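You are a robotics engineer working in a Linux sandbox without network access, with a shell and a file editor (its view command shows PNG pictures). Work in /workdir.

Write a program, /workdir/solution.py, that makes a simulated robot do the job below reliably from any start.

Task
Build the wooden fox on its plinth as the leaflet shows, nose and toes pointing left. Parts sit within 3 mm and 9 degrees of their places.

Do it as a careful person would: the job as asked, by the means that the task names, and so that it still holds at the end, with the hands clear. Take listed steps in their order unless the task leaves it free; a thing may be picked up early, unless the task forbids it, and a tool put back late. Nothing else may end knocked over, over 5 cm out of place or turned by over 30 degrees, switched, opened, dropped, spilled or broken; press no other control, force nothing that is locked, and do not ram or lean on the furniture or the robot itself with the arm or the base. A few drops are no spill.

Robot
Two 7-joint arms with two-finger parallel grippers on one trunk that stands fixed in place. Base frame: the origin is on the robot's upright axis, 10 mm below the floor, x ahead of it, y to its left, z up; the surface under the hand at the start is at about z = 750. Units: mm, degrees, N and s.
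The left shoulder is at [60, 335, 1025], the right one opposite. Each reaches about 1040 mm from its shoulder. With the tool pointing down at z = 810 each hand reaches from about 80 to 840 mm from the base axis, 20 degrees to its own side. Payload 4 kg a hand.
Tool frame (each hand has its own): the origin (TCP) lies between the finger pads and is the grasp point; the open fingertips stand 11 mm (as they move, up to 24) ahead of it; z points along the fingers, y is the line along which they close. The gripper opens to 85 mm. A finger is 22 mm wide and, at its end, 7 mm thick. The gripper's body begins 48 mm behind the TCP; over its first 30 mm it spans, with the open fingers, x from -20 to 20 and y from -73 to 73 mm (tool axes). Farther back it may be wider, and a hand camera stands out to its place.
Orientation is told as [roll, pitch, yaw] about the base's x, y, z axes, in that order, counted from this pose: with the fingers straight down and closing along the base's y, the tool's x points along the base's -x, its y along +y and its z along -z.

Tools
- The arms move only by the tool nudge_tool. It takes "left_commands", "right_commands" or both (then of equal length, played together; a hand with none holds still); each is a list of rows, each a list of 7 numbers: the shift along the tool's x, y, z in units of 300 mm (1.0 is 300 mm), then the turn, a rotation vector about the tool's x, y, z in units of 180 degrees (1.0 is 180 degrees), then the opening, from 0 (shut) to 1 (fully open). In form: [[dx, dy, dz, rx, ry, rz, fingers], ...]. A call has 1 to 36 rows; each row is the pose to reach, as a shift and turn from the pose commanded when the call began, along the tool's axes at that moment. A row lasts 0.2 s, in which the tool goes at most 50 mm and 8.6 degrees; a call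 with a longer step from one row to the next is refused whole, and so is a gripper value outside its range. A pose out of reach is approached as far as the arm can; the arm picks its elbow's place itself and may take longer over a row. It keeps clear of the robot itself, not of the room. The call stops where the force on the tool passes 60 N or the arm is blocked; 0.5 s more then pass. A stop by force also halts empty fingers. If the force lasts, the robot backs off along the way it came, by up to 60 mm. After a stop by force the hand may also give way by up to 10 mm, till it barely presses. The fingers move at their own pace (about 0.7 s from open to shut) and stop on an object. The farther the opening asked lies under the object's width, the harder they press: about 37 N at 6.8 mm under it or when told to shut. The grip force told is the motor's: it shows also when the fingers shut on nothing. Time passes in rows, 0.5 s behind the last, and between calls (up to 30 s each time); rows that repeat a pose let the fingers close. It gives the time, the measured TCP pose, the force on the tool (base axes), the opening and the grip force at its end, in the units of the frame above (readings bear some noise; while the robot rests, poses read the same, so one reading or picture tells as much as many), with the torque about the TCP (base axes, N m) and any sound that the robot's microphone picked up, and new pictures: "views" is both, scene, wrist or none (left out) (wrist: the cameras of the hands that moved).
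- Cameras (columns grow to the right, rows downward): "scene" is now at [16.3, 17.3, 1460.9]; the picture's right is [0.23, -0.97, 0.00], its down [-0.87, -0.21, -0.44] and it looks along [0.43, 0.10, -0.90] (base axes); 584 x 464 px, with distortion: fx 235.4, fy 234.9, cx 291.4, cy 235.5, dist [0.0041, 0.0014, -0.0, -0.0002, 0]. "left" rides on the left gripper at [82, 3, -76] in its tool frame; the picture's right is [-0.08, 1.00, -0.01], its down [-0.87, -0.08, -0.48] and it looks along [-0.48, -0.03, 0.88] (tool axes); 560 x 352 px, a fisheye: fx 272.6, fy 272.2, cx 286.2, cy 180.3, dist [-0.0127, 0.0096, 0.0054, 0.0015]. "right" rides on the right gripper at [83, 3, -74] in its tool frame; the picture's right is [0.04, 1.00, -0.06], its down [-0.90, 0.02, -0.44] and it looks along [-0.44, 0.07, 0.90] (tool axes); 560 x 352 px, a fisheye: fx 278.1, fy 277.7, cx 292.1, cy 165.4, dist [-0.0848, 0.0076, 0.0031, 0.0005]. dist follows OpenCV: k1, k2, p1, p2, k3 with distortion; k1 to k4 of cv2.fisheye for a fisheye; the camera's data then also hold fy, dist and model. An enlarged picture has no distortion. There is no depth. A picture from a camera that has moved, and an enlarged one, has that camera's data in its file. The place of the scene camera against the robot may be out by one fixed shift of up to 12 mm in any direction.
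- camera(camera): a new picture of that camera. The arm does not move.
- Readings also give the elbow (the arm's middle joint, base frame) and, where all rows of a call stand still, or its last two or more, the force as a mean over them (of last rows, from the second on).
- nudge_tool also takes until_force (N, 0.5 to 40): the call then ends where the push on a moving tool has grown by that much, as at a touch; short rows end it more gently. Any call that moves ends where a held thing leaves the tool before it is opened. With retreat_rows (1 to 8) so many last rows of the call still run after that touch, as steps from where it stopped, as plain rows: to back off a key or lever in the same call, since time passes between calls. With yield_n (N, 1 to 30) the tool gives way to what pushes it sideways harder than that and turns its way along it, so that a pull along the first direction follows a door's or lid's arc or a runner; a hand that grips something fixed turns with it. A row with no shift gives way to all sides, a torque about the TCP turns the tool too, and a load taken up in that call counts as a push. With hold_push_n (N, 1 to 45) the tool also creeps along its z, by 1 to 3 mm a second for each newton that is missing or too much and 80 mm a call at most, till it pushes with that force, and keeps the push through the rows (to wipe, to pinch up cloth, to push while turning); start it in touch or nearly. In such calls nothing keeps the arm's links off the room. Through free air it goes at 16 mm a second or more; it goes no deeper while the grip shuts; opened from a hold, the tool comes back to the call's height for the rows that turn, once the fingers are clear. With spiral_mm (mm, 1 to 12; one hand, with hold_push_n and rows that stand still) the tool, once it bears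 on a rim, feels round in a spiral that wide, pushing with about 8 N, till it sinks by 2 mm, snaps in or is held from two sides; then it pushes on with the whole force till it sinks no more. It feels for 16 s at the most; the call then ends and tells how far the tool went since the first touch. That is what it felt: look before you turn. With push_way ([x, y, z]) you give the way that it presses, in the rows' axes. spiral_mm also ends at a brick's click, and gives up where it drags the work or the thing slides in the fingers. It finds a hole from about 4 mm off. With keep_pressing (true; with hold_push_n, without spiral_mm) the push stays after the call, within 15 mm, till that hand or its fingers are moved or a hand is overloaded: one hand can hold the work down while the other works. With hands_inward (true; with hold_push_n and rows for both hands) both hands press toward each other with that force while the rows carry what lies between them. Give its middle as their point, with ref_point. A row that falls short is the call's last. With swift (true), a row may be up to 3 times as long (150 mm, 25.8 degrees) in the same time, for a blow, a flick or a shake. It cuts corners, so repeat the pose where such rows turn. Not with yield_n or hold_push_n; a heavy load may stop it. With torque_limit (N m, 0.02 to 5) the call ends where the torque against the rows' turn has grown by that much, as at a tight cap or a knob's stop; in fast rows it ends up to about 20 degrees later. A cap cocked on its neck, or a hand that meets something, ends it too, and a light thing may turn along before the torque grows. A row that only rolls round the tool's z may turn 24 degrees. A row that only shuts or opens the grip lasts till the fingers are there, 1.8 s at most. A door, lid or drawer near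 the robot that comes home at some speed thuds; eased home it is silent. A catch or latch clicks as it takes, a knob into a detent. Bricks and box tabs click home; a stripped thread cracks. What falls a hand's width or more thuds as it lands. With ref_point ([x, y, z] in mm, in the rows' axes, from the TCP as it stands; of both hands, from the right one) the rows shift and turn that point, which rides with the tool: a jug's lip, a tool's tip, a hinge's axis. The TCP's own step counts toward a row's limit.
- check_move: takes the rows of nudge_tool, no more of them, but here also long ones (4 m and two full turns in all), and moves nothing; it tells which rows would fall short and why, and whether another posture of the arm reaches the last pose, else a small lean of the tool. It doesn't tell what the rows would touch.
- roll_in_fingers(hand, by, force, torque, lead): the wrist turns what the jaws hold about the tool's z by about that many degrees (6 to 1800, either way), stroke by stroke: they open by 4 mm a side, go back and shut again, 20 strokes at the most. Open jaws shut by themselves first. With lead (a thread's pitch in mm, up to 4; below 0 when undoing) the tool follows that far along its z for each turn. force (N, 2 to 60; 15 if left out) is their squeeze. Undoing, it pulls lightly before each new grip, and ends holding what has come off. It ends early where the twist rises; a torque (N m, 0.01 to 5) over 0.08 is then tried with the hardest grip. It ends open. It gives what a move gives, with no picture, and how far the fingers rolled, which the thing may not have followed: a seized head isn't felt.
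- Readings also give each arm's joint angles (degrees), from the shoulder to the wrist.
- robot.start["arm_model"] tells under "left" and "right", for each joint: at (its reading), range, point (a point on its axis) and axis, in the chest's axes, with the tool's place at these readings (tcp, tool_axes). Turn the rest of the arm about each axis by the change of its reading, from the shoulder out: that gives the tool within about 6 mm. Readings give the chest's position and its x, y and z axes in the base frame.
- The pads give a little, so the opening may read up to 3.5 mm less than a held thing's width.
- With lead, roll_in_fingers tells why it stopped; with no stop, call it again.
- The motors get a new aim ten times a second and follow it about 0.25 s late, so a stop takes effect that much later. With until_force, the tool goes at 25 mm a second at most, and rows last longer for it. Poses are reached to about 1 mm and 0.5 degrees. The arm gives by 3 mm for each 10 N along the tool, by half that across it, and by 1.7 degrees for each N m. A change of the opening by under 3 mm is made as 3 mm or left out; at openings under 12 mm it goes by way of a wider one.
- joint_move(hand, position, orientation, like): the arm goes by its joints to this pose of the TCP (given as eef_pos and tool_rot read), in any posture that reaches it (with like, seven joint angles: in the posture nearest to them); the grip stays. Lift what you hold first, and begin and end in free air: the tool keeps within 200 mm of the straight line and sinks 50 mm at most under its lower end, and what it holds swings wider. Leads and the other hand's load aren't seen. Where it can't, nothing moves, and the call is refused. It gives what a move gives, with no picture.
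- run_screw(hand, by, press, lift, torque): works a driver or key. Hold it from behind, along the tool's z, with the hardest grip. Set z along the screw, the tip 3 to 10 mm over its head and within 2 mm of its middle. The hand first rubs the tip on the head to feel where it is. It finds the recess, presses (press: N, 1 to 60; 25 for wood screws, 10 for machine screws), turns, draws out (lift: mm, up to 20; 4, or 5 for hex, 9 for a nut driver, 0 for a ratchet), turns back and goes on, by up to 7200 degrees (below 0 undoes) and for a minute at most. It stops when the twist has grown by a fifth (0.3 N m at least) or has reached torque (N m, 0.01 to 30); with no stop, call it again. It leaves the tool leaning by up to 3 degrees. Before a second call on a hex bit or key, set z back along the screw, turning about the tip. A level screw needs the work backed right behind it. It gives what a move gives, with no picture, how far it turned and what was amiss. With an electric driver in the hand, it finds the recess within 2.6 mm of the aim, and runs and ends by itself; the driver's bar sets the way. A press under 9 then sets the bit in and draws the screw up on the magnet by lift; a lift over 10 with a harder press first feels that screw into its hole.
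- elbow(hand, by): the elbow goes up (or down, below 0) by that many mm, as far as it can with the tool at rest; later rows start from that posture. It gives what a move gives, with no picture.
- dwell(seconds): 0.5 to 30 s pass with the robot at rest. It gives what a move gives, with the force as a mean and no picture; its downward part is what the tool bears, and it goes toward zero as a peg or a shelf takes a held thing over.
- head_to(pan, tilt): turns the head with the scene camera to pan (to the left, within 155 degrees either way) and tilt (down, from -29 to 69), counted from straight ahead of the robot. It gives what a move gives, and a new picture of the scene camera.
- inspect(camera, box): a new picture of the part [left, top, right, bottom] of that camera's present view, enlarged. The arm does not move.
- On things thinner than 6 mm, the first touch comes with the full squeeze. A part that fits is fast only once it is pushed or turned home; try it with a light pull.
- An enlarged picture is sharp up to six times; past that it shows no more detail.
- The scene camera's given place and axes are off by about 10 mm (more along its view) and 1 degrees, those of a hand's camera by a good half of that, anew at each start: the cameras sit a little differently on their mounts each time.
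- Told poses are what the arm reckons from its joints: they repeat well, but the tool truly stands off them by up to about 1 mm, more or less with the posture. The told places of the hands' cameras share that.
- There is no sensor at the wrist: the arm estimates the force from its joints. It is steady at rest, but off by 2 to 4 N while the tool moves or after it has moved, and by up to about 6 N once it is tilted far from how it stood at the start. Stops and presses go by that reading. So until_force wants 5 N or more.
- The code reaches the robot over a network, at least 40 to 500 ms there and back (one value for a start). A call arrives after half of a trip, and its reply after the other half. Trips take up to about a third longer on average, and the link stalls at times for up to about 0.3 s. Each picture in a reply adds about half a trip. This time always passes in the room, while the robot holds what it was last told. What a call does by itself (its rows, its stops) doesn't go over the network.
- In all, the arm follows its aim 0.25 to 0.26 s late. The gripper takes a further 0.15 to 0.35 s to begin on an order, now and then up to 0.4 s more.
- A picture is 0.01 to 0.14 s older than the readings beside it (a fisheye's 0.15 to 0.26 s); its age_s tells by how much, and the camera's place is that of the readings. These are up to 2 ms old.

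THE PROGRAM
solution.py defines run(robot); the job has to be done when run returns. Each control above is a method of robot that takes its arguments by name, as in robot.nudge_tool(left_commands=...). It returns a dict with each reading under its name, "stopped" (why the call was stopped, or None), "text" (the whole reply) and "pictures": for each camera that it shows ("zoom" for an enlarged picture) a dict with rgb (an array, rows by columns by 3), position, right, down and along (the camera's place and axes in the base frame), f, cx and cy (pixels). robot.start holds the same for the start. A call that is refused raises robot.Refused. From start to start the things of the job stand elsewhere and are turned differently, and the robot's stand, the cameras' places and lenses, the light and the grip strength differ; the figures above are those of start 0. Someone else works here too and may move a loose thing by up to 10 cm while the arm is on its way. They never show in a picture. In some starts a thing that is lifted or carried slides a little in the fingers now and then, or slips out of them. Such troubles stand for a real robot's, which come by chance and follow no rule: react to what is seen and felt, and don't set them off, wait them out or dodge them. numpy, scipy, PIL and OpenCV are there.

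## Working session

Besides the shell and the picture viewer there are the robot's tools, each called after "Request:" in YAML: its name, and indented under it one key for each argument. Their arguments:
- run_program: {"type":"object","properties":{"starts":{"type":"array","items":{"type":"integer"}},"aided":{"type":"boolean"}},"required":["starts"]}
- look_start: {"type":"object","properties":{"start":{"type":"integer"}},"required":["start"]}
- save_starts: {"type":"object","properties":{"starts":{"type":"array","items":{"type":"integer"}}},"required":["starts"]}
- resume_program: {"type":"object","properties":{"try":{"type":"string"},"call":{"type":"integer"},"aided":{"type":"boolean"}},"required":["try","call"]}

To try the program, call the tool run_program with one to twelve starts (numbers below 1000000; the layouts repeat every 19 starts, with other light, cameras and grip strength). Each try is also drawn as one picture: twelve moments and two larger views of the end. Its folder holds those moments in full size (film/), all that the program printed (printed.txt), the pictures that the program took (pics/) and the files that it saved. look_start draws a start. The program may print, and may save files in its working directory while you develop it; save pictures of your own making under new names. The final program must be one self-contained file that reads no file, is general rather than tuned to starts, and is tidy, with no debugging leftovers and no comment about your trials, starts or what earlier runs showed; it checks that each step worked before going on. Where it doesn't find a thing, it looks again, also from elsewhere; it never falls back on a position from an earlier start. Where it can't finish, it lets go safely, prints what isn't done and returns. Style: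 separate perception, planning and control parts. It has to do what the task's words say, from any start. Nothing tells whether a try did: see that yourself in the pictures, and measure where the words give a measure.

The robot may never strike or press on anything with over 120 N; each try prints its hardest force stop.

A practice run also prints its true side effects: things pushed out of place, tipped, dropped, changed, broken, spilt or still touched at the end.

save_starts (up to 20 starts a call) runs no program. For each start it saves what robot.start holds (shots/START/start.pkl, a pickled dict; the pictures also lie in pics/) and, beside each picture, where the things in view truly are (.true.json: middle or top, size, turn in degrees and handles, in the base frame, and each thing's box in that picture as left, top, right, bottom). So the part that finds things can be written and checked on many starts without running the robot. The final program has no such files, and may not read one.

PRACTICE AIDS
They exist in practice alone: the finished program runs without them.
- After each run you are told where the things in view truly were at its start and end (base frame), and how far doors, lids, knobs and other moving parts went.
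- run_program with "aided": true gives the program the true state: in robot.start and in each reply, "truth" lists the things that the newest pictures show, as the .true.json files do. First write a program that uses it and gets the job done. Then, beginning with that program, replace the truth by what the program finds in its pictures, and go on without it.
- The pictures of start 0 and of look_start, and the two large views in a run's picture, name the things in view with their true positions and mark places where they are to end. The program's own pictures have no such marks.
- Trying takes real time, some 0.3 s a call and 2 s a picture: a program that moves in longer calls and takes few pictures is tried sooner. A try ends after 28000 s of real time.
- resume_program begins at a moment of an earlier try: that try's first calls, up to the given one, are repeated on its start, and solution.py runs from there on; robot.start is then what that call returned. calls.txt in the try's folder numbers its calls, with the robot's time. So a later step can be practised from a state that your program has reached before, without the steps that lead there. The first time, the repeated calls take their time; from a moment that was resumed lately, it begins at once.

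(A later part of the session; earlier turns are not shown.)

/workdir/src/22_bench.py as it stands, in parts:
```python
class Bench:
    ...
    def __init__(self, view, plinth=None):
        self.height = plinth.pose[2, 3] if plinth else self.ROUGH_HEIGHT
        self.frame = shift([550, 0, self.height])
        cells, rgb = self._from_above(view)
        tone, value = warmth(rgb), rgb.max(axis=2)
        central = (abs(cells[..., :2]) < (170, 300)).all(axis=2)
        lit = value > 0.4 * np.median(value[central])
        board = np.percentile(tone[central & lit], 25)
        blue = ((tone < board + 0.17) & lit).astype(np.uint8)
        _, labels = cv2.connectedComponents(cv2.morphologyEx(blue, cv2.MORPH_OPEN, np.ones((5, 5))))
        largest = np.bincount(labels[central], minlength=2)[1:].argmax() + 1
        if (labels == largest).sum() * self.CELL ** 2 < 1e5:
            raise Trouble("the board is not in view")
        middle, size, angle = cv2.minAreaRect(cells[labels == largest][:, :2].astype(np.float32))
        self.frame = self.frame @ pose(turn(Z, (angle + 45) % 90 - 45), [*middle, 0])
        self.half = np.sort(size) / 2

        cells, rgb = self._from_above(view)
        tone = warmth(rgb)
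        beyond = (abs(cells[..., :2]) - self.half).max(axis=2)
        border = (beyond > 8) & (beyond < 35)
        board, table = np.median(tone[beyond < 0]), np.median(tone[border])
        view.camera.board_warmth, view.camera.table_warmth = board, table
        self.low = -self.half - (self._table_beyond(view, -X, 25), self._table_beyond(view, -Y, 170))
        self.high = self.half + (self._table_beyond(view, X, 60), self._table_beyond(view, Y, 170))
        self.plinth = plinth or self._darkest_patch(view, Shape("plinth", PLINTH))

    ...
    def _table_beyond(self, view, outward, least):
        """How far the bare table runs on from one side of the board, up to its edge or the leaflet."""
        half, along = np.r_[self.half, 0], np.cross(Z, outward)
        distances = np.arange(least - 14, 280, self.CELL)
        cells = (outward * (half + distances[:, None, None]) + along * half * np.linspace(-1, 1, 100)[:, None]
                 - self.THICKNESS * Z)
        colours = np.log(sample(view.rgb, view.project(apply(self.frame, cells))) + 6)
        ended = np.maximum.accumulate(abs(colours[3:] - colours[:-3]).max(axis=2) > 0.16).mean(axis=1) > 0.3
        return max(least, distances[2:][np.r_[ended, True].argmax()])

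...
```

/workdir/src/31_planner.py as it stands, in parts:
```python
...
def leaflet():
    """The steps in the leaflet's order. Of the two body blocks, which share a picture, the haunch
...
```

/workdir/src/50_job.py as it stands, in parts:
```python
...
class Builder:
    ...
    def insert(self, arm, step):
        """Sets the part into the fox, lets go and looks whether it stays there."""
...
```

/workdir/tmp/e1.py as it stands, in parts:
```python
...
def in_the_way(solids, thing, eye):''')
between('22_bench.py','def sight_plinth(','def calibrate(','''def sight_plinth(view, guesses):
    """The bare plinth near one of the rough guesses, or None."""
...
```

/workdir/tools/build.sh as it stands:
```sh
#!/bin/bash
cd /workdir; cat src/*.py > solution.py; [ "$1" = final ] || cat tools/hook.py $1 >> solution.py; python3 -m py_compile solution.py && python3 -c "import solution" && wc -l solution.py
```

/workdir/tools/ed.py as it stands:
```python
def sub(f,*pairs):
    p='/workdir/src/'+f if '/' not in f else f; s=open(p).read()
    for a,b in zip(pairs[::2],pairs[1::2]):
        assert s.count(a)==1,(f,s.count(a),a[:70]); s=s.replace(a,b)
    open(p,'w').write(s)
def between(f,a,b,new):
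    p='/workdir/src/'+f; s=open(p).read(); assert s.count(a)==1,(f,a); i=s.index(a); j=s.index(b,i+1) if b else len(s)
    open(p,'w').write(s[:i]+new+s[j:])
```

```bash
cd /workdir && python3 - <<'E'
import sys; sys.path.insert(0,'tools')
from ed import *
sub('22_bench.py','self._table_beyond(view, -X, 25)','self._table_beyond(view, -X, 36)',
'''        """How far the bare table runs on from one side of the board, up to its edge or the leaflet."""''',
'''        """How far the bare table runs on from one side of the board, up to its edge or the leaflet.
        The least distance keeps the board's shadow from counting as the end."""''')
E
tools/build.sh; awk -F'#' '{split($2,a,"]"); if (a[1]>=452 && a[1]<=478) print}' runs/036_start950013/out.txt | grep -v "elbow\|STEP\|stopped:" | cut -c1-210; echo; awk -F'#' '{split($2,a,"]"); if (a[1]>=505 && a[1]<=510) print}' runs/036_start950013/out.txt | grep -v "elbow\|STEP\|stopped:" | cut -c1-210
```

```text
2164 solution.py
[824 1025 #453]  locate back@[591.1 12.5 844.6] yaw -94.0 tilt 1.0 m0.47 p0.98 s1.00 miss [-0.05 0.61 0.35 0.73 0.41 0.19]
[824 1025 #453]  BUILT back [-0.19 2.1 0.49 0.93 0.44 0.17]
[824 1025 #453]  plan ('left', 'neck@[615.1 430.2 742.5] yaw 5.3 tilt 0.2 m0.82 p0.97 s1.00', ([ -3., 0., 25., 0., 0., 180.]), (34.6), 49, None)
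[832 1031 #457]  parts left neck@[615.1 429.6 742.5] yaw 5.1 tilt 0.1 m0.81 p0.97 s1.00
[832 1031 #457]  plan ('left', 'neck@[615.1 429.6 742.5] yaw 5.1 tilt 0.1 m0.81 p0.97 s1.00', ([ -3., 0., 25., 0., 0., 180.]), (34.6), 49, None)
[837 1034 #459]  locate neck@[614.9 429.6 742.8] yaw 5.1 tilt 0.1 m0.84 p1.00 s1.00 miss [-0.22 0.01 0.27 -0.01 0.04 0.03]
[840 1038 #460]  feel STOP [0.13 0.46 4.17] F [-0.8, -0.3, 0.7] q [-13 51 -4 81 5 49 2]
[841 1041 #461]  fingers 48.6 47.7 0.0 F [-0.7, -0.6, 0.4]
[842 1043 #462] TROUBLE the fingers did not get round the neck
[842 1043 #462]  plan ('left', 'neck@[615.1 429.6 742.5] yaw 5.1 tilt 0.1 m0.81 p0.97 s1.00', ([ -3., 0., 25., 0., 0., 180.]), (34.6), 49, None)
[845 1047 #464]  parts left neck@[615.2 429.8 742.5] yaw 5.0 tilt 0.1 m0.80 p0.97 s1.00
[845 1047 #464]  plan ('left', 'neck@[615.2 429.8 742.5] yaw 5.0 tilt 0.1 m0.80 p0.97 s1.00', ([ -3., 0., 25., 0., 0., 180.]), (34.6), 49, None)
[849 1050 #466]  locate neck@[615. 429.7 742.8] yaw 5.0 tilt 0.1 m0.83 p1.00 s1.00 miss [-0.21 -0.07 0.27 -0.01 0.04 0.06]
[853 1053 #467]  feel STOP [-0.11 0.47 3.76] F [-0.6, 0.7, -0.2] q [-13 51 -4 80 4 49 2]
[854 1056 #468]  fingers 48.6 47.7 0.0 F [-0.5, 0.3, -0.5]
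[856 1057 #469] TROUBLE the fingers did not get round the neck
[856 1058 #469]  plan ('left', 'neck@[615.2 429.8 742.5] yaw 5.0 tilt 0.1 m0.80 p0.97 s1.00', ([ 14., 0., 26., 23., 0., 178.]), (34.6), 49, ([456., -3., 752., 0., 0., -40.]))
[860 1062 #471]  parts left neck@[615.1 429.9 742.4] yaw 5.0 tilt 0.1 m0.81 p0.97 s1.00
[860 1063 #471]  plan ('left', 'neck@[615.1 429.9 742.4] yaw 5.0 tilt 0.1 m0.81 p0.97 s1.00', ([ 14., -0., 26., -23., 0., -178.]), (34.6), 49, ([456., -3., 752., 0., 0., -40.]))
[865 1067 #473]  locate neck@[614.9 429.8 743. ] yaw 5.0 tilt 0.1 m0.86 p0.99 s1.00 miss [-0.26 -0.02 0.55 0. 0.02 -0.01]
[868 1069 #474]  feel [-0.53 0.09 -0.05] F [0.4, 0.7, 0.1] q [-11 64 -3 54 4 78 3]
[871 1071 #475]  fingers 0 34.4 40.4 F [0.4, 0.9, -0.9]
[875 1077 #477]  FOLLOW left stopped in row 1 (left hand): the held thing left the tool; [22.74 64.14 60.2 ] [489.9 51.7 863.5] [ 27 48 -12 70 9 78 -6] [-1.6, 1.8, -0.9] 
[875 1077 #477] TROUBLE the left arm did not get through: stopped in row 1 (left hand): the held thing left the tool; the commanded pose is now the measured one
[876 1078 #478]  fingers 0.0 0.0 32.8 F [-1.8, 1.6, -0.9]

[946 1158 #505]  fingers 0 34.4 41.1 F [0.5, -0.1, 1.3]
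[954 1172 #510]  FOLLOW right stopped in row 1 (right hand): the held thing left the tool; [ 0.25 13.81 -7.8 ] [457.6 5. 871. ] [ 15 37 -7 103 -49 44 130] [1.2, 0.6, 0.5] 
[954 1172 #510] TROUBLE the right arm did not get through: stopped in row 1 (right hand): the held thing left the tool; the commanded pose is now the measured one
```

```bash
cd /workdir && tools/build.sh final && echo "hook lines: $(grep -c 'dev hook' solution.py)"; awk 'length>120' solution.py; grep -n "open(\|imwrite\|pickle" solution.py; cp solution.py keep/solution_037.py; md5sum solution.py
```

```text
2080 solution.py
hook lines: 0
6c36e21c9f7168a8089410e08911d1b9  solution.py
```

Request:
run_program:
  starts: [960000,960001,960003,960005,960007,960012,960013,960014,960015,960016,960017,960018]
  aided: false

```text
start 960000: the program ran to its end; ended at 837 s after 596 calls; force stops 0; side effects: none; picture: runs/037_start960000/film.png
truly, at the start (base frame, mm): black paw middle [409.0, 319.0, 758.0], turned -69.0 degrees; black paw middle [426.0, 19.0, 758.0], turned -121.0 degrees; black paw middle [390.0, 21.0, 758.0], turned 78.0 degrees; black paw middle [416.0, -215.0, 758.0], turned 98.0 degrees; foreleg block middle [522.0, 147.0, 760.0], turned 75.0 degrees; foreleg block middle [371.0, 318.0, 760.0], turned -75.0 degrees; thigh block middle [568.0, -287.0, 760.0], turned -80.0 degrees; thigh block middle [391.0, -59.0, 760.0], turned 45.0 degrees; chest block middle [373.0, 154.0, 758.0], turned -128.0 degrees; haunch block middle [641.0, 196.0, 758.0], turned 97.0 degrees; back block middle [685.0, -76.0, 751.0], turned -105.0 degrees; neck block middle [422.0, 229.0, 758.0], turned -157.0 degrees; fox head middle [689.0, -438.0, 760.0], turned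 71.0 degrees; fox ear middle [577.0, 177.0, 758.0], turned -22.0 degrees; fox ear middle [680.0, -305.0, 758.0], turned 163.0 degrees; tail block middle [620.0, -237.0, 766.0], turned 113.0 degrees
truly, at the end (base frame, mm): black paw middle [571.0, -90.0, 777.0], turned -87.0 degrees; black paw middle [567.0, -11.0, 777.0], turned -87.0 degrees; black paw middle [603.0, -9.0, 777.0], turned -88.0 degrees; black paw middle [607.0, -88.0, 777.0], turned -87.0 degrees; foreleg block middle [567.0, -15.0, 803.0], turned -87.0 degrees; foreleg block middle [603.0, -14.0, 803.0], turned 93.0 degrees; thigh block middle [607.0, -91.0, 803.0], turned -87.0 degrees; thigh block middle [571.0, -92.0, 803.0], turned -87.0 degrees; chest block middle [586.0, -21.0, 829.0], turned -87.0 degrees; haunch block middle [589.0, -88.0, 829.0], turned -87.0 degrees; back block middle [588.0, -56.0, 847.0], turned 93.0 degrees; neck block middle [585.0, -2.0, 853.0], turned -87.0 degrees; fox head middle [585.0, 14.0, 879.0], turned -87.0 degrees; fox ear middle [598.0, 1.0, 905.0], turned 93.0 degrees; fox ear middle [572.0, 0.0, 905.0], turned 93.0 degrees; tail block middle [591.0, -110.0, 861.0], turned -87.0 degrees
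The fox is built.

start 960001: the program ran to its end; ended at 786 s after 548 calls; force stops 0; side effects: none; picture: runs/037_start960001/film.png
truly, at the start (base frame, mm): black paw middle [378.0, -26.0, 769.0], turned 70.0 degrees; black paw middle [364.0, 192.0, 769.0], turned 7.0 degrees; black paw middle [479.0, -144.0, 769.0], turned 153.0 degrees; black paw middle [333.0, -102.0, 769.0], turned -91.0 degrees; foreleg block middle [475.0, 355.0, 771.0], turned 72.0 degrees; foreleg block middle [341.0, -160.0, 771.0], turned 52.0 degrees; thigh block middle [505.0, -366.0, 771.0], turned -110.0 degrees; thigh block middle [418.0, -132.0, 771.0], turned -121.0 degrees; chest block middle [632.0, -14.0, 769.0], turned -24.0 degrees; haunch block middle [515.0, 244.0, 769.0], turned 11.0 degrees; back block middle [646.0, 126.0, 763.0], turned 112.0 degrees; neck block middle [453.0, 116.0, 769.0], turned -57.0 degrees; fox head middle [653.0, -299.0, 771.0], turned -129.0 degrees; fox ear middle [304.0, 72.0, 753.0], turned -45.0 degrees; fox ear middle [419.0, -292.0, 769.0], turned 38.0 degrees; tail block middle [565.0, -217.0, 777.0], turned -114.0 degrees
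truly, at the end (base frame, mm): black paw middle [551.0, 23.0, 788.0], turned -90.0 degrees; black paw middle [517.0, -53.0, 788.0], turned -90.0 degrees; black paw middle [517.0, 23.0, 788.0], turned -90.0 degrees; black paw middle [551.0, -53.0, 788.0], turned -90.0 degrees; foreleg block middle [552.0, 19.0, 813.0], turned 90.0 degrees; foreleg block middle [517.0, 19.0, 813.0], turned -90.0 degrees; thigh block middle [517.0, -55.0, 813.0], turned -90.0 degrees; thigh block middle [552.0, -56.0, 813.0], turned -90.0 degrees; chest block middle [535.0, 13.0, 837.0], turned -90.0 degrees; haunch block middle [534.0, -52.0, 837.0], turned -91.0 degrees; back block middle [535.0, -21.0, 854.0], turned 90.0 degrees; neck block middle [535.0, 31.0, 860.0], turned -90.0 degrees; fox head middle [535.0, 46.0, 885.0], turned -90.0 degrees; fox ear middle [523.0, 33.0, 910.0], turned -90.0 degrees; fox ear middle [547.0, 33.0, 910.0], turned -90.0 degrees; tail block middle [534.0, -73.0, 868.0], turned -91.0 degrees
The fox is built.

start 960003: the program ran to its end; ended at 748 s after 519 calls; force stops 0; side effects: none; picture: runs/037_start960003/film.png
truly, at the start (base frame, mm): black paw middle [302.0, 359.0, 763.0], turned -155.0 degrees; black paw middle [317.0, 303.0, 763.0], turned -63.0 degrees; black paw middle [325.0, -78.0, 763.0], turned -158.0 degrees; black paw middle [458.0, -128.0, 763.0], turned 118.0 degrees; foreleg block middle [284.0, 142.0, 756.0], turned -81.0 degrees; foreleg block middle [464.0, 172.0, 765.0], turned -104.0 degrees; thigh block middle [394.0, -329.0, 765.0], turned -64.0 degrees; thigh block middle [331.0, -306.0, 765.0], turned -147.0 degrees; chest block middle [311.0, 32.0, 763.0], turned 20.0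 degrees; haunch block middle [471.0, -310.0, 763.0], turned -37.0 degrees; back block middle [569.0, 175.0, 756.0], turned -167.0 degrees; neck block middle [519.0, -192.0, 763.0], turned -160.0 degrees; fox head middle [641.0, 77.0, 759.0], turned 165.0 degrees; fox ear middle [380.0, 84.0, 763.0], turned -142.0 degrees; fox ear middle [438.0, -385.0, 763.0], turned 100.0 degrees; tail block middle [382.0, 274.0, 771.0], turned 91.0 degrees
truly, at the end (base frame, mm): black paw middle [525.0, -43.0, 782.0], turned -87.0 degrees; black paw middle [486.0, 35.0, 782.0], turned -87.0 degrees; black paw middle [489.0, -45.0, 782.0], turned -87.0 degrees; black paw middle [521.0, 36.0, 782.0], turned -87.0 degrees; foreleg block middle [522.0, 32.0, 808.0], turned 93.0 degrees; foreleg block middle [486.0, 30.0, 808.0], turned -88.0 degrees; thigh block middle [525.0, -46.0, 808.0], turned -87.0 degrees; thigh block middle [489.0, -47.0, 808.0], turned -87.0 degrees; chest block middle [504.0, 25.0, 834.0], turned -88.0 degrees; haunch block middle [507.0, -43.0, 834.0], turned -87.0 degrees; back block middle [506.0, -11.0, 852.0], turned 92.0 degrees; neck block middle [504.0, 43.0, 858.0], turned -88.0 degrees; fox head middle [503.0, 59.0, 884.0], turned -87.0 degrees; fox ear middle [517.0, 46.0, 910.0], turned -87.0 degrees; fox ear middle [491.0, 45.0, 910.0], turned -87.0 degrees; tail block middle [508.0, -65.0, 866.0], turned -87.0 degrees
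tip: the tip is not where it was seen
The fox is built.

start 960005: the program ran to its end; ended at 1221 s after 810 calls; force stops 0; side effects: none; picture: runs/037_start960005/film.png
truly, at the start (base frame, mm): black paw middle [314.0, -90.0, 764.0], turned -86.0 degrees; black paw middle [292.0, 483.0, 746.0], turned -180.0 degrees; black paw middle [246.0, -170.0, 764.0], turned 8.0 degrees; black paw middle [266.0, -242.0, 764.0], turned 126.0 degrees; foreleg block middle [300.0, 427.0, 766.0], turned -120.0 degrees; foreleg block middle [309.0, 495.0, 757.0], turned 2.0 degrees; thigh block middle [510.0, -233.0, 766.0], turned 112.0 degrees; thigh block middle [284.0, 125.0, 766.0], turned 15.0 degrees; chest block middle [362.0, 319.0, 764.0], turned 51.0 degrees; haunch block middle [306.0, -168.0, 764.0], turned 75.0 degrees; back block middle [498.0, 311.0, 757.0], turned -41.0 degrees; neck block middle [233.0, 335.0, 764.0], turned 135.0 degrees; fox head middle [537.0, 190.0, 766.0], turned -6.0 degrees; fox ear middle [189.0, 168.0, 744.0], turned 95.0 degrees; fox ear middle [446.0, -246.0, 764.0], turned 153.0 degrees; tail block middle [455.0, -111.0, 772.0], turned 32.0 degrees
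truly, at the end (base frame, mm): black paw middle [455.0, 133.0, 784.0], turned -90.0 degrees; black paw middle [417.0, 51.0, 784.0], turned -90.0 degrees; black paw middle [417.0, 133.0, 784.0], turned -90.0 degrees; black paw middle [454.0, 50.0, 784.0], turned -90.0 degrees; foreleg block middle [455.0, 128.0, 811.0], turned -90.0 degrees; foreleg block middle [417.0, 128.0, 811.0], turned -90.0 degrees; thigh block middle [454.0, 47.0, 811.0], turned -90.0 degrees; thigh block middle [417.0, 48.0, 811.0], turned -90.0 degrees; chest block middle [436.0, 121.0, 838.0], turned -90.0 degrees; haunch block middle [436.0, 51.0, 838.0], turned -91.0 degrees; back block middle [436.0, 84.0, 856.0], turned -91.0 degrees; neck block middle [437.0, 140.0, 863.0], turned -90.0 degrees; fox head middle [437.0, 156.0, 890.0], turned -90.0 degrees; fox ear middle [423.0, 142.0, 917.0], turned 90.0 degrees; fox ear middle [450.0, 143.0, 917.0], turned -90.0 degrees; tail block middle [436.0, 28.0, 871.0], turned -90.0 degrees
haunch: the left arm did not get through: stopped in row 5 (left hand): the held thing left the tool; the commanded pose is now the measured one
The fox is built.

start 960007: the program ran to its end; ended at 998 s after 631 calls; force stops 0; side effects: none; picture: runs/037_start960007/film.png
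truly, at the start (base frame, mm): black paw middle [522.0, -115.0, 767.0], turned -42.0 degrees; black paw middle [577.0, 123.0, 767.0], turned -8.0 degrees; black paw middle [518.0, -233.0, 767.0], turned 9.0 degrees; black paw middle [414.0, -57.0, 767.0], turned 18.0 degrees; foreleg block middle [414.0, 113.0, 769.0], turned 132.0 degrees; foreleg block middle [413.0, 373.0, 769.0], turned 92.0 degrees; thigh block middle [631.0, -282.0, 769.0], turned -31.0 degrees; thigh block middle [518.0, 146.0, 769.0], turned -35.0 degrees; chest block middle [544.0, 343.0, 767.0], turned -63.0 degrees; haunch block middle [640.0, 362.0, 767.0], turned -166.0 degrees; back block middle [730.0, 188.0, 760.0], turned -116.0 degrees; neck block middle [613.0, 429.0, 758.0], turned 5.0 degrees; fox head middle [509.0, -304.0, 769.0], turned 112.0 degrees; fox ear middle [453.0, 319.0, 767.0], turned 177.0 degrees; fox ear middle [437.0, -324.0, 767.0], turned -75.0 degrees; tail block middle [572.0, -177.0, 774.0], turned -145.0 degrees
truly, at the end (base frame, mm): black paw middle [575.0, 58.0, 786.0], turned -94.0 degrees; black paw middle [570.0, -18.0, 786.0], turned -94.0 degrees; black paw middle [604.0, -21.0, 786.0], turned -94.0 degrees; black paw middle [610.0, 56.0, 786.0], turned -94.0 degrees; foreleg block middle [575.0, 54.0, 811.0], turned -94.0 degrees; foreleg block middle [610.0, 51.0, 811.0], turned 86.0 degrees; thigh block middle [570.0, -20.0, 811.0], turned -94.0 degrees; thigh block middle [604.0, -23.0, 811.0], turned -94.0 degrees; chest block middle [592.0, 46.0, 835.0], turned -94.0 degrees; haunch block middle [588.0, -19.0, 835.0], turned -95.0 degrees; back block middle [590.0, 12.0, 852.0], turned -94.0 degrees; neck block middle [593.0,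 64.0, 858.0], turned -94.0 degrees; fox head middle [595.0, 79.0, 883.0], turned -94.0 degrees; fox ear middle [606.0, 65.0, 908.0], turned 86.0 degrees; fox ear middle [581.0, 67.0, 908.0], turned 86.0 degrees; tail block middle [586.0, -39.0, 866.0], turned -95.0 degrees
The fox is built.

start 960012: the program ran to its end; ended at 837 s after 589 calls; force stops 0; side effects: none; picture: runs/037_start960012/film.png
truly, at the start (base frame, mm): black paw middle [408.0, 287.0, 755.0], turned 155.0 degrees; black paw middle [424.0, 2.0, 755.0], turned -105.0 degrees; black paw middle [428.0, 83.0, 755.0], turned 171.0 degrees; black paw middle [487.0, -463.0, 737.0], turned -89.0 degrees; foreleg block middle [579.0, 310.0, 757.0], turned -118.0 degrees; foreleg block middle [404.0, 223.0, 757.0], turned 147.0 degrees; thigh block middle [496.0, -366.0, 757.0], turned 172.0 degrees; thigh block middle [468.0, -55.0, 757.0], turned 62.0 degrees; chest block middle [532.0, 171.0, 755.0], turned 163.0 degrees; haunch block middle [676.0, 336.0, 755.0], turned 30.0 degrees; back block middle [676.0, 245.0, 749.0], turned 40.0 degrees; neck block middle [568.0, 389.0, 746.0], turned 45.0 degrees; fox head middle [581.0, -306.0, 757.0], turned -138.0 degrees; fox ear middle [383.0, 177.0, 746.0], turned 90.0 degrees; fox ear middle [638.0, -391.0, 755.0], turned 142.0 degrees; tail block middle [657.0, -226.0, 763.0], turned -178.0 degrees
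truly, at the end (base frame, mm): black paw middle [599.0, 19.0, 776.0], turned -85.0 degrees; black paw middle [636.0, 23.0, 776.0], turned -85.0 degrees; black paw middle [643.0, -58.0, 776.0], turned -84.0 degrees; black paw middle [607.0, -62.0, 776.0], turned -85.0 degrees; foreleg block middle [600.0, 14.0, 802.0], turned -85.0 degrees; foreleg block middle [637.0, 18.0, 802.0], turned 95.0 degrees; thigh block middle [644.0, -61.0, 802.0], turned -84.0 degrees; thigh block middle [607.0, -64.0, 802.0], turned -84.0 degrees; chest block middle [619.0, 9.0, 828.0], turned -85.0 degrees; haunch block middle [625.0, -59.0, 828.0], turned -84.0 degrees; back block middle [622.0, -27.0, 846.0], turned -85.0 degrees; neck block middle [617.0, 29.0, 853.0], turned -85.0 degrees; fox head middle [616.0, 45.0, 879.0], turned -84.0 degrees; fox ear middle [630.0, 33.0, 906.0], turned -84.0 degrees; fox ear middle [604.0, 30.0, 906.0], turned -85.0 degrees; tail block middle [628.0, -81.0, 861.0], turned -84.0 degrees
The fox is built.

start 960013: the program ran to its end; ended at 403 s after 210 calls; force stops 0; side effects: none; picture: runs/037_start960013/film.png
truly, at the start (base frame, mm): black paw middle [346.0, -57.0, 773.0], turned 174.0 degrees; black paw middle [355.0, 143.0, 773.0], turned 83.0 degrees; black paw middle [468.0, -150.0, 773.0], turned -28.0 degrees; black paw middle [322.0, -102.0, 773.0], turned 135.0 degrees; foreleg block middle [385.0, 366.0, 775.0], turned 68.0 degrees; foreleg block middle [334.0, 295.0, 775.0], turned -75.0 degrees; thigh block middle [566.0, -254.0, 775.0], turned -23.0 degrees; thigh block middle [320.0, 36.0, 775.0], turned 94.0 degrees; chest block middle [507.0, 398.0, 773.0], turned -150.0 degrees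; haunch block middle [627.0, 67.0, 773.0], turned -56.0 degrees; back block middle [597.0, 313.0, 767.0], turned -125.0 degrees; neck block middle [542.0, -209.0, 773.0], turned -120.0 degrees; fox head middle [427.0, -297.0, 775.0], turned 155.0 degrees; fox ear middle [512.0, 276.0, 773.0], turned 79.0 degrees; fox ear middle [469.0, -348.0, 773.0], turned 110.0 degrees; tail block middle [411.0, 104.0, 780.0], turned -78.0 degrees
truly, at the end (base frame, mm): black paw middle [346.0, -57.0, 773.0], turned 174.0 degrees; black paw middle [355.0, 143.0, 773.0], turned 83.0 degrees; black paw middle [415.0, -142.0, 773.0], turned 20.0 degrees; black paw middle [322.0, -102.0, 773.0], turned 135.0 degrees; foreleg block middle [385.0, 366.0, 775.0], turned 68.0 degrees; foreleg block middle [334.0, 295.0, 775.0], turned -75.0 degrees; thigh block middle [566.0, -254.0, 775.0], turned -23.0 degrees; thigh block middle [320.0, 36.0, 775.0], turned 94.0 degrees; chest block middle [507.0, 398.0, 773.0], turned -150.0 degrees; haunch block middle [627.0, 67.0, 773.0], turned -56.0 degrees; back block middle [597.0, 313.0, 767.0], turned -125.0 degrees; neck block middle [542.0, -209.0, 773.0], turned -120.0 degrees; fox head middle [427.0, -297.0, 775.0], turned 155.0 degrees; fox ear middle [512.0, 276.0, 773.0], turned 79.0 degrees; fox ear middle [469.0, -348.0, 773.0], turned 110.0 degrees; tail block middle [411.0, 103.0, 780.0], turned -78.0 degrees
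Not done: paw, paw, paw, paw, foreleg, foreleg, thigh, thigh, haunch, chest, back, neck, head, ear, ear, tail, tip.

start 960014: the program ran to its end; ended at 760 s after 496 calls; force stops 0; side effects: none; picture: runs/037_start960014/film.png
truly, at the start (base frame, mm): black paw middle [600.0, -28.0, 765.0], turned -52.0 degrees; black paw middle [663.0, 293.0, 765.0], turned -131.0 degrees; black paw middle [475.0, 180.0, 765.0], turned -162.0 degrees; black paw middle [490.0, 18.0, 765.0], turned 136.0 degrees; foreleg block middle [615.0, 383.0, 767.0], turned 27.0 degrees; foreleg block middle [441.0, 255.0, 767.0], turned -119.0 degrees; thigh block middle [669.0, -231.0, 767.0], turned -117.0 degrees; thigh block middle [466.0, -323.0, 758.0], turned -61.0 degrees; chest block middle [500.0, 493.0, 761.0], turned -84.0 degrees; haunch block middle [557.0, -188.0, 765.0], turned 90.0 degrees; back block middle [754.0, 341.0, 759.0], turned 123.0 degrees; neck block middle [644.0, 235.0, 765.0], turned 105.0 degrees; fox head middle [744.0, 234.0, 767.0], turned -35.0 degrees; fox ear middle [680.0, 335.0, 765.0], turned 74.0 degrees; fox ear middle [772.0, -221.0, 765.0], turned 49.0 degrees; tail block middle [691.0, -107.0, 772.0], turned -99.0 degrees
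truly, at the end (base frame, mm): black paw middle [677.0, 146.0, 783.0], turned -88.0 degrees; black paw middle [643.0, 144.0, 783.0], turned -88.0 degrees; black paw middle [680.0, 72.0, 783.0], turned -88.0 degrees; black paw middle [646.0, 70.0, 783.0], turned -88.0 degrees; foreleg block middle [677.0, 141.0, 807.0], turned 92.0 degrees; foreleg block middle [644.0, 140.0, 807.0], turned -88.0 degrees; thigh block middle [680.0, 69.0, 807.0], turned -88.0 degrees; thigh block middle [647.0, 68.0, 807.0], turned -88.0 degrees; chest block middle [661.0, 135.0, 831.0], turned -88.0 degrees; haunch block middle [664.0, 72.0, 831.0], turned -88.0 degrees; back block middle [662.0, 102.0, 848.0], turned 92.0 degrees; neck block middle [660.0, 152.0, 854.0], turned -88.0 degrees; fox head middle [660.0, 167.0, 878.0], turned -88.0 degrees; fox ear middle [672.0, 155.0, 902.0], turned 92.0 degrees; fox ear middle [648.0, 154.0, 902.0], turned 93.0 degrees; tail block middle [665.0, 52.0, 861.0], turned -87.0 degrees
The fox is built.

start 960015: the program ran to its end; ended at 980 s after 574 calls; force stops 0; side effects: none; picture: runs/037_start960015/film.png
truly, at the start (base frame, mm): black paw middle [483.0, 142.0, 757.0], turned -128.0 degrees; black paw middle [362.0, 391.0, 757.0], turned 3.0 degrees; black paw middle [329.0, -50.0, 757.0], turned -169.0 degrees; black paw middle [464.0, -222.0, 757.0], turned -35.0 degrees; foreleg block middle [390.0, 167.0, 759.0], turned -36.0 degrees; foreleg block middle [512.0, -135.0, 759.0], turned 83.0 degrees; thigh block middle [514.0, -226.0, 759.0], turned -1.0 degrees; thigh block middle [468.0, -128.0, 759.0], turned -50.0 degrees; chest block middle [350.0, 87.0, 757.0], turned 75.0 degrees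; haunch block middle [566.0, 376.0, 757.0], turned -107.0 degrees; back block middle [536.0, 233.0, 750.0], turned 55.0 degrees; neck block middle [311.0, 363.0, 757.0], turned 1.0 degrees; fox head middle [635.0, -302.0, 759.0], turned -125.0 degrees; fox ear middle [408.0, 312.0, 757.0], turned 154.0 degrees; fox ear middle [438.0, -266.0, 757.0], turned -164.0 degrees; tail block middle [560.0, -188.0, 766.0], turned -37.0 degrees
truly, at the end (base frame, mm): black paw middle [500.0, 66.0, 778.0], turned -85.0 degrees; black paw middle [545.0, -15.0, 778.0], turned -85.0 degrees; black paw middle [538.0, 70.0, 778.0], turned -85.0 degrees; black paw middle [507.0, -18.0, 778.0], turned -85.0 degrees; foreleg block middle [539.0, 65.0, 806.0], turned 95.0 degrees; foreleg block middle [501.0, 61.0, 806.0], turned 95.0 degrees; thigh block middle [508.0, -21.0, 806.0], turned -85.0 degrees; thigh block middle [546.0, -17.0, 806.0], turned -85.0 degrees; chest block middle [521.0, 56.0, 833.0], turned -85.0 degrees; haunch block middle [527.0, -15.0, 833.0], turned -85.0 degrees; back block middle [524.0, 19.0, 852.0], turned -85.0 degrees; neck block middle [519.0, 76.0, 859.0], turned -85.0 degrees; fox head middle [518.0, 93.0, 886.0], turned -85.0 degrees; fox ear middle [506.0, 77.0, 914.0], turned -85.0 degrees; fox ear middle [533.0, 80.0, 914.0], turned 95.0 degrees; tail block middle [529.0, -38.0, 867.0], turned -86.0 degrees
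The fox is built.

start 960016: the program ran to its end; ended at 839 s after 535 calls; force stops 0; side effects: none; picture: runs/037_start960016/film.png
truly, at the start (base frame, mm): black paw middle [462.0, 354.0, 765.0], turned -37.0 degrees; black paw middle [339.0, 95.0, 765.0], turned 47.0 degrees; black paw middle [420.0, 159.0, 765.0], turned -71.0 degrees; black paw middle [531.0, -114.0, 765.0], turned -29.0 degrees; foreleg block middle [399.0, 266.0, 767.0], turned 132.0 degrees; foreleg block middle [343.0, 145.0, 767.0], turned 40.0 degrees; thigh block middle [527.0, -326.0, 767.0], turned -111.0 degrees; thigh block middle [377.0, -121.0, 767.0], turned 169.0 degrees; chest block middle [418.0, -374.0, 765.0], turned -43.0 degrees; haunch block middle [326.0, 323.0, 765.0], turned -57.0 degrees; back block middle [668.0, 51.0, 758.0], turned 129.0 degrees; neck block middle [352.0, 239.0, 765.0], turned -158.0 degrees; fox head middle [573.0, 413.0, 767.0], turned -118.0 degrees; fox ear middle [503.0, 143.0, 765.0], turned 32.0 degrees; fox ear middle [600.0, -317.0, 765.0], turned -102.0 degrees; tail block middle [567.0, -189.0, 773.0], turned -112.0 degrees
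truly, at the end (base frame, mm): black paw middle [568.0, 58.0, 785.0], turned -85.0 degrees; black paw middle [575.0, -23.0, 785.0], turned -85.0 degrees; black paw middle [532.0, 55.0, 785.0], turned -85.0 degrees; black paw middle [538.0, -26.0, 785.0], turned -85.0 degrees; foreleg block middle [532.0, 50.0, 811.0], turned 95.0 degrees; foreleg block middle [569.0, 54.0, 811.0], turned -85.0 degrees; thigh block middle [575.0, -26.0, 811.0], turned -85.0 degrees; thigh block middle [539.0, -29.0, 811.0], turned -85.0 degrees; chest block middle [551.0, 46.0, 838.0], turned -86.0 degrees; haunch block middle [557.0, -24.0, 838.0], turned -85.0 degrees; back block middle [554.0, 9.0, 855.0], turned -85.0 degrees; neck block middle [550.0, 65.0, 862.0], turned -85.0 degrees; fox head middle [549.0, 81.0, 888.0], turned -85.0 degrees; fox ear middle [537.0, 66.0, 915.0], turned -85.0 degrees; fox ear middle [563.0, 68.0, 915.0], turned -85.0 degrees; tail block middle [559.0, -46.0, 870.0], turned -85.0 degrees
The fox is built.

start 960017: the program ran to its end; ended at 867 s after 543 calls; force stops 0; side effects: none; picture: runs/037_start960017/film.png
truly, at the start (base frame, mm): black paw middle [425.0, 350.0, 756.0], turned 150.0 degrees; black paw middle [403.0, 424.0, 756.0], turned -104.0 degrees; black paw middle [431.0, -54.0, 756.0], turned 138.0 degrees; black paw middle [388.0, -28.0, 756.0], turned -166.0 degrees; foreleg block middle [483.0, 421.0, 758.0], turned 49.0 degrees; foreleg block middle [428.0, 302.0, 758.0], turned -107.0 degrees; thigh block middle [565.0, -269.0, 758.0], turned 32.0 degrees; thigh block middle [431.0, -231.0, 758.0], turned -105.0 degrees; chest block middle [377.0, 190.0, 755.0], turned -87.0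 degrees; haunch block middle [576.0, -341.0, 756.0], turned 138.0 degrees; back block middle [647.0, 218.0, 750.0], turned -66.0 degrees; neck block middle [496.0, 359.0, 756.0], turned -137.0 degrees; fox head middle [645.0, 376.0, 758.0], turned -130.0 degrees; fox ear middle [428.0, 76.0, 756.0], turned 112.0 degrees; fox ear middle [501.0, -331.0, 756.0], turned 108.0 degrees; tail block middle [583.0, -165.0, 764.0], turned -123.0 degrees
truly, at the end (base frame, mm): black paw middle [564.0, -12.0, 776.0], turned -94.0 degrees; black paw middle [606.0, 65.0, 776.0], turned -94.0 degrees; black paw middle [570.0, 68.0, 776.0], turned -94.0 degrees; black paw middle [600.0, -15.0, 776.0], turned -94.0 degrees; foreleg block middle [569.0, 63.0, 802.0], turned -94.0 degrees; foreleg block middle [606.0, 60.0, 802.0], turned 86.0 degrees; thigh block middle [600.0, -17.0, 802.0], turned -94.0 degrees; thigh block middle [564.0, -15.0, 802.0], turned -94.0 degrees; chest block middle [587.0, 55.0, 828.0], turned -94.0 degrees; haunch block middle [582.0, -13.0, 828.0], turned -94.0 degrees; back block middle [585.0, 19.0, 846.0], turned -94.0 degrees; neck block middle [589.0, 74.0, 852.0], turned -94.0 degrees; fox head middle [590.0, 89.0, 879.0], turned -94.0 degrees; fox ear middle [576.0, 77.0, 905.0], turned 86.0 degrees; fox ear middle [602.0, 75.0, 905.0], turned -94.0 degrees; tail block middle [581.0, -34.0, 861.0], turned -94.0 degrees
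The fox is built.

start 960018: the program ran to its end; ended at 889 s after 582 calls; force stops 0; side effects: none; picture: runs/037_start960018/film.png
truly, at the start (base frame, mm): black paw middle [401.0, -6.0, 774.0], turned 125.0 degrees; black paw middle [375.0, -144.0, 774.0], turned 25.0 degrees; black paw middle [495.0, -152.0, 774.0], turned 27.0 degrees; black paw middle [377.0, -240.0, 774.0], turned -145.0 degrees; foreleg block middle [327.0, 249.0, 776.0], turned 86.0 degrees; foreleg block middle [353.0, -8.0, 776.0], turned -120.0 degrees; thigh block middle [422.0, -392.0, 776.0], turned 120.0 degrees; thigh block middle [600.0, -424.0, 776.0], turned 116.0 degrees; chest block middle [542.0, 363.0, 771.0], turned 95.0 degrees; haunch block middle [592.0, -316.0, 774.0], turned 93.0 degrees; back block middle [621.0, 196.0, 767.0], turned 30.0 degrees; neck block middle [476.0, 233.0, 774.0], turned 86.0 degrees; fox head middle [668.0, 130.0, 776.0], turned -169.0 degrees; fox ear middle [447.0, 120.0, 774.0], turned -16.0 degrees; fox ear middle [590.0, -383.0, 774.0], turned -166.0 degrees; tail block middle [619.0, -246.0, 782.0], turned -24.0 degrees
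truly, at the end (base frame, mm): black paw middle [546.0, 2.0, 795.0], turned -85.0 degrees; black paw middle [553.0, -82.0, 795.0], turned -85.0 degrees; black paw middle [583.0, 6.0, 795.0], turned -85.0 degrees; black paw middle [591.0, -78.0, 795.0], turned -85.0 degrees; foreleg block middle [546.0, -3.0, 822.0], turned -85.0 degrees; foreleg block middle [584.0, 1.0, 822.0], turned 95.0 degrees; thigh block middle [592.0, -81.0, 822.0], turned -85.0 degrees; thigh block middle [554.0, -84.0, 822.0], turned -85.0 degrees; chest block middle [566.0, -8.0, 849.0], turned -85.0 degrees; haunch block middle [573.0, -79.0, 849.0], turned -85.0 degrees; back block middle [570.0, -45.0, 868.0], turned 96.0 degrees; neck block middle [565.0, 12.0, 875.0], turned -85.0 degrees; fox head middle [563.0, 29.0, 902.0], turned -84.0 degrees; fox ear middle [551.0, 13.0, 929.0], turned -85.0 degrees; fox ear middle [578.0, 16.0, 929.0], turned 96.0 degrees; tail block middle [575.0, -101.0, 883.0], turned -85.0 degrees
The fox is built.
```

```bash
cd /workdir && ls runs | tail -15 && cat tools/build.sh && wc -l src/*.py && cat runs/037_start960013/printed.txt && head -60 runs/037_start960013/calls.txt
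```

```text
036_start950027
036_start950029
036_start950030
037_start960000
037_start960001
037_start960003
037_start960005
037_start960007
037_start960012
037_start960013
037_start960014
037_start960015
037_start960016
037_start960017
037_start960018
#!/bin/bash
cd /workdir; cat src/*.py > solution.py; [ "$1" = final ] || cat tools/hook.py $1 >> solution.py; python3 -m py_compile solution.py && python3 -c "import solution" && wc -l solution.py
    27 src/00_head.py
    73 src/10_poses.py
   188 src/11_solids.py
   121 src/20_views.py
   237 src/21_fitting.py
   163 src/22_bench.py
   188 src/23_detect.py
    86 src/30_kinematics.py
   433 src/31_planner.py
   202 src/40_control.py
   362 src/50_job.py
  2080 total
Not done: paw, paw, paw, paw, foreleg, foreleg, thigh, thigh, haunch, chest, back, neck, head, ear, ear, tail, tip.
1 0.2 s camera
2 0.7 s camera
3 3.0 s nudge_tool
4 4.4 s nudge_tool
5 6.9 s elbow
6 8.2 s nudge_tool
7 9.4 s elbow
8 10.8 s nudge_tool
9 12.2 s head_to
10 15.6 s nudge_tool
11 17.1 s nudge_tool
12 18.2 s elbow
13 18.6 s inspect
14 21.2 s elbow
15 22.9 s nudge_tool
16 24.8 s nudge_tool
17 25.1 s inspect
18 28.6 s nudge_tool
19 28.9 s inspect
20 31.5 s nudge_tool
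21 33.4 s nudge_tool
22 35.7 s elbow
23 36.1 s inspect
24 39.5 s nudge_tool
25 39.8 s inspect
26 42.1 s nudge_tool
27 44.0 s nudge_tool
28 44.3 s inspect
29 47.1 s nudge_tool
30 49.6 s nudge_tool
31 50.9 s nudge_tool
32 54.3 s nudge_tool
33 57.3 s nudge_tool
34 58.8 s nudge_tool
35 60.2 s elbow
36 60.5 s inspect
37 63.6 s elbow
38 65.1 s nudge_tool
39 67.0 s nudge_tool
40 67.3 s inspect
41 70.8 s nudge_tool
42 71.1 s inspect
43 73.7 s nudge_tool
44 75.8 s nudge_tool
45 76.1 s inspect
46 79.5 s nudge_tool
47 82.2 s elbow
48 82.5 s inspect
49 85.2 s nudge_tool
50 87.2 s nudge_tool
51 89.4 s elbow
52 89.7 s inspect
53 92.8 s nudge_tool
54 95.4 s nudge_tool
55 96.7 s nudge_tool
56 100.2 s nudge_tool
57 100.6 s inspect
58 103.4 s inspect
59 105.5 s inspect
60 106.6 s inspect
```

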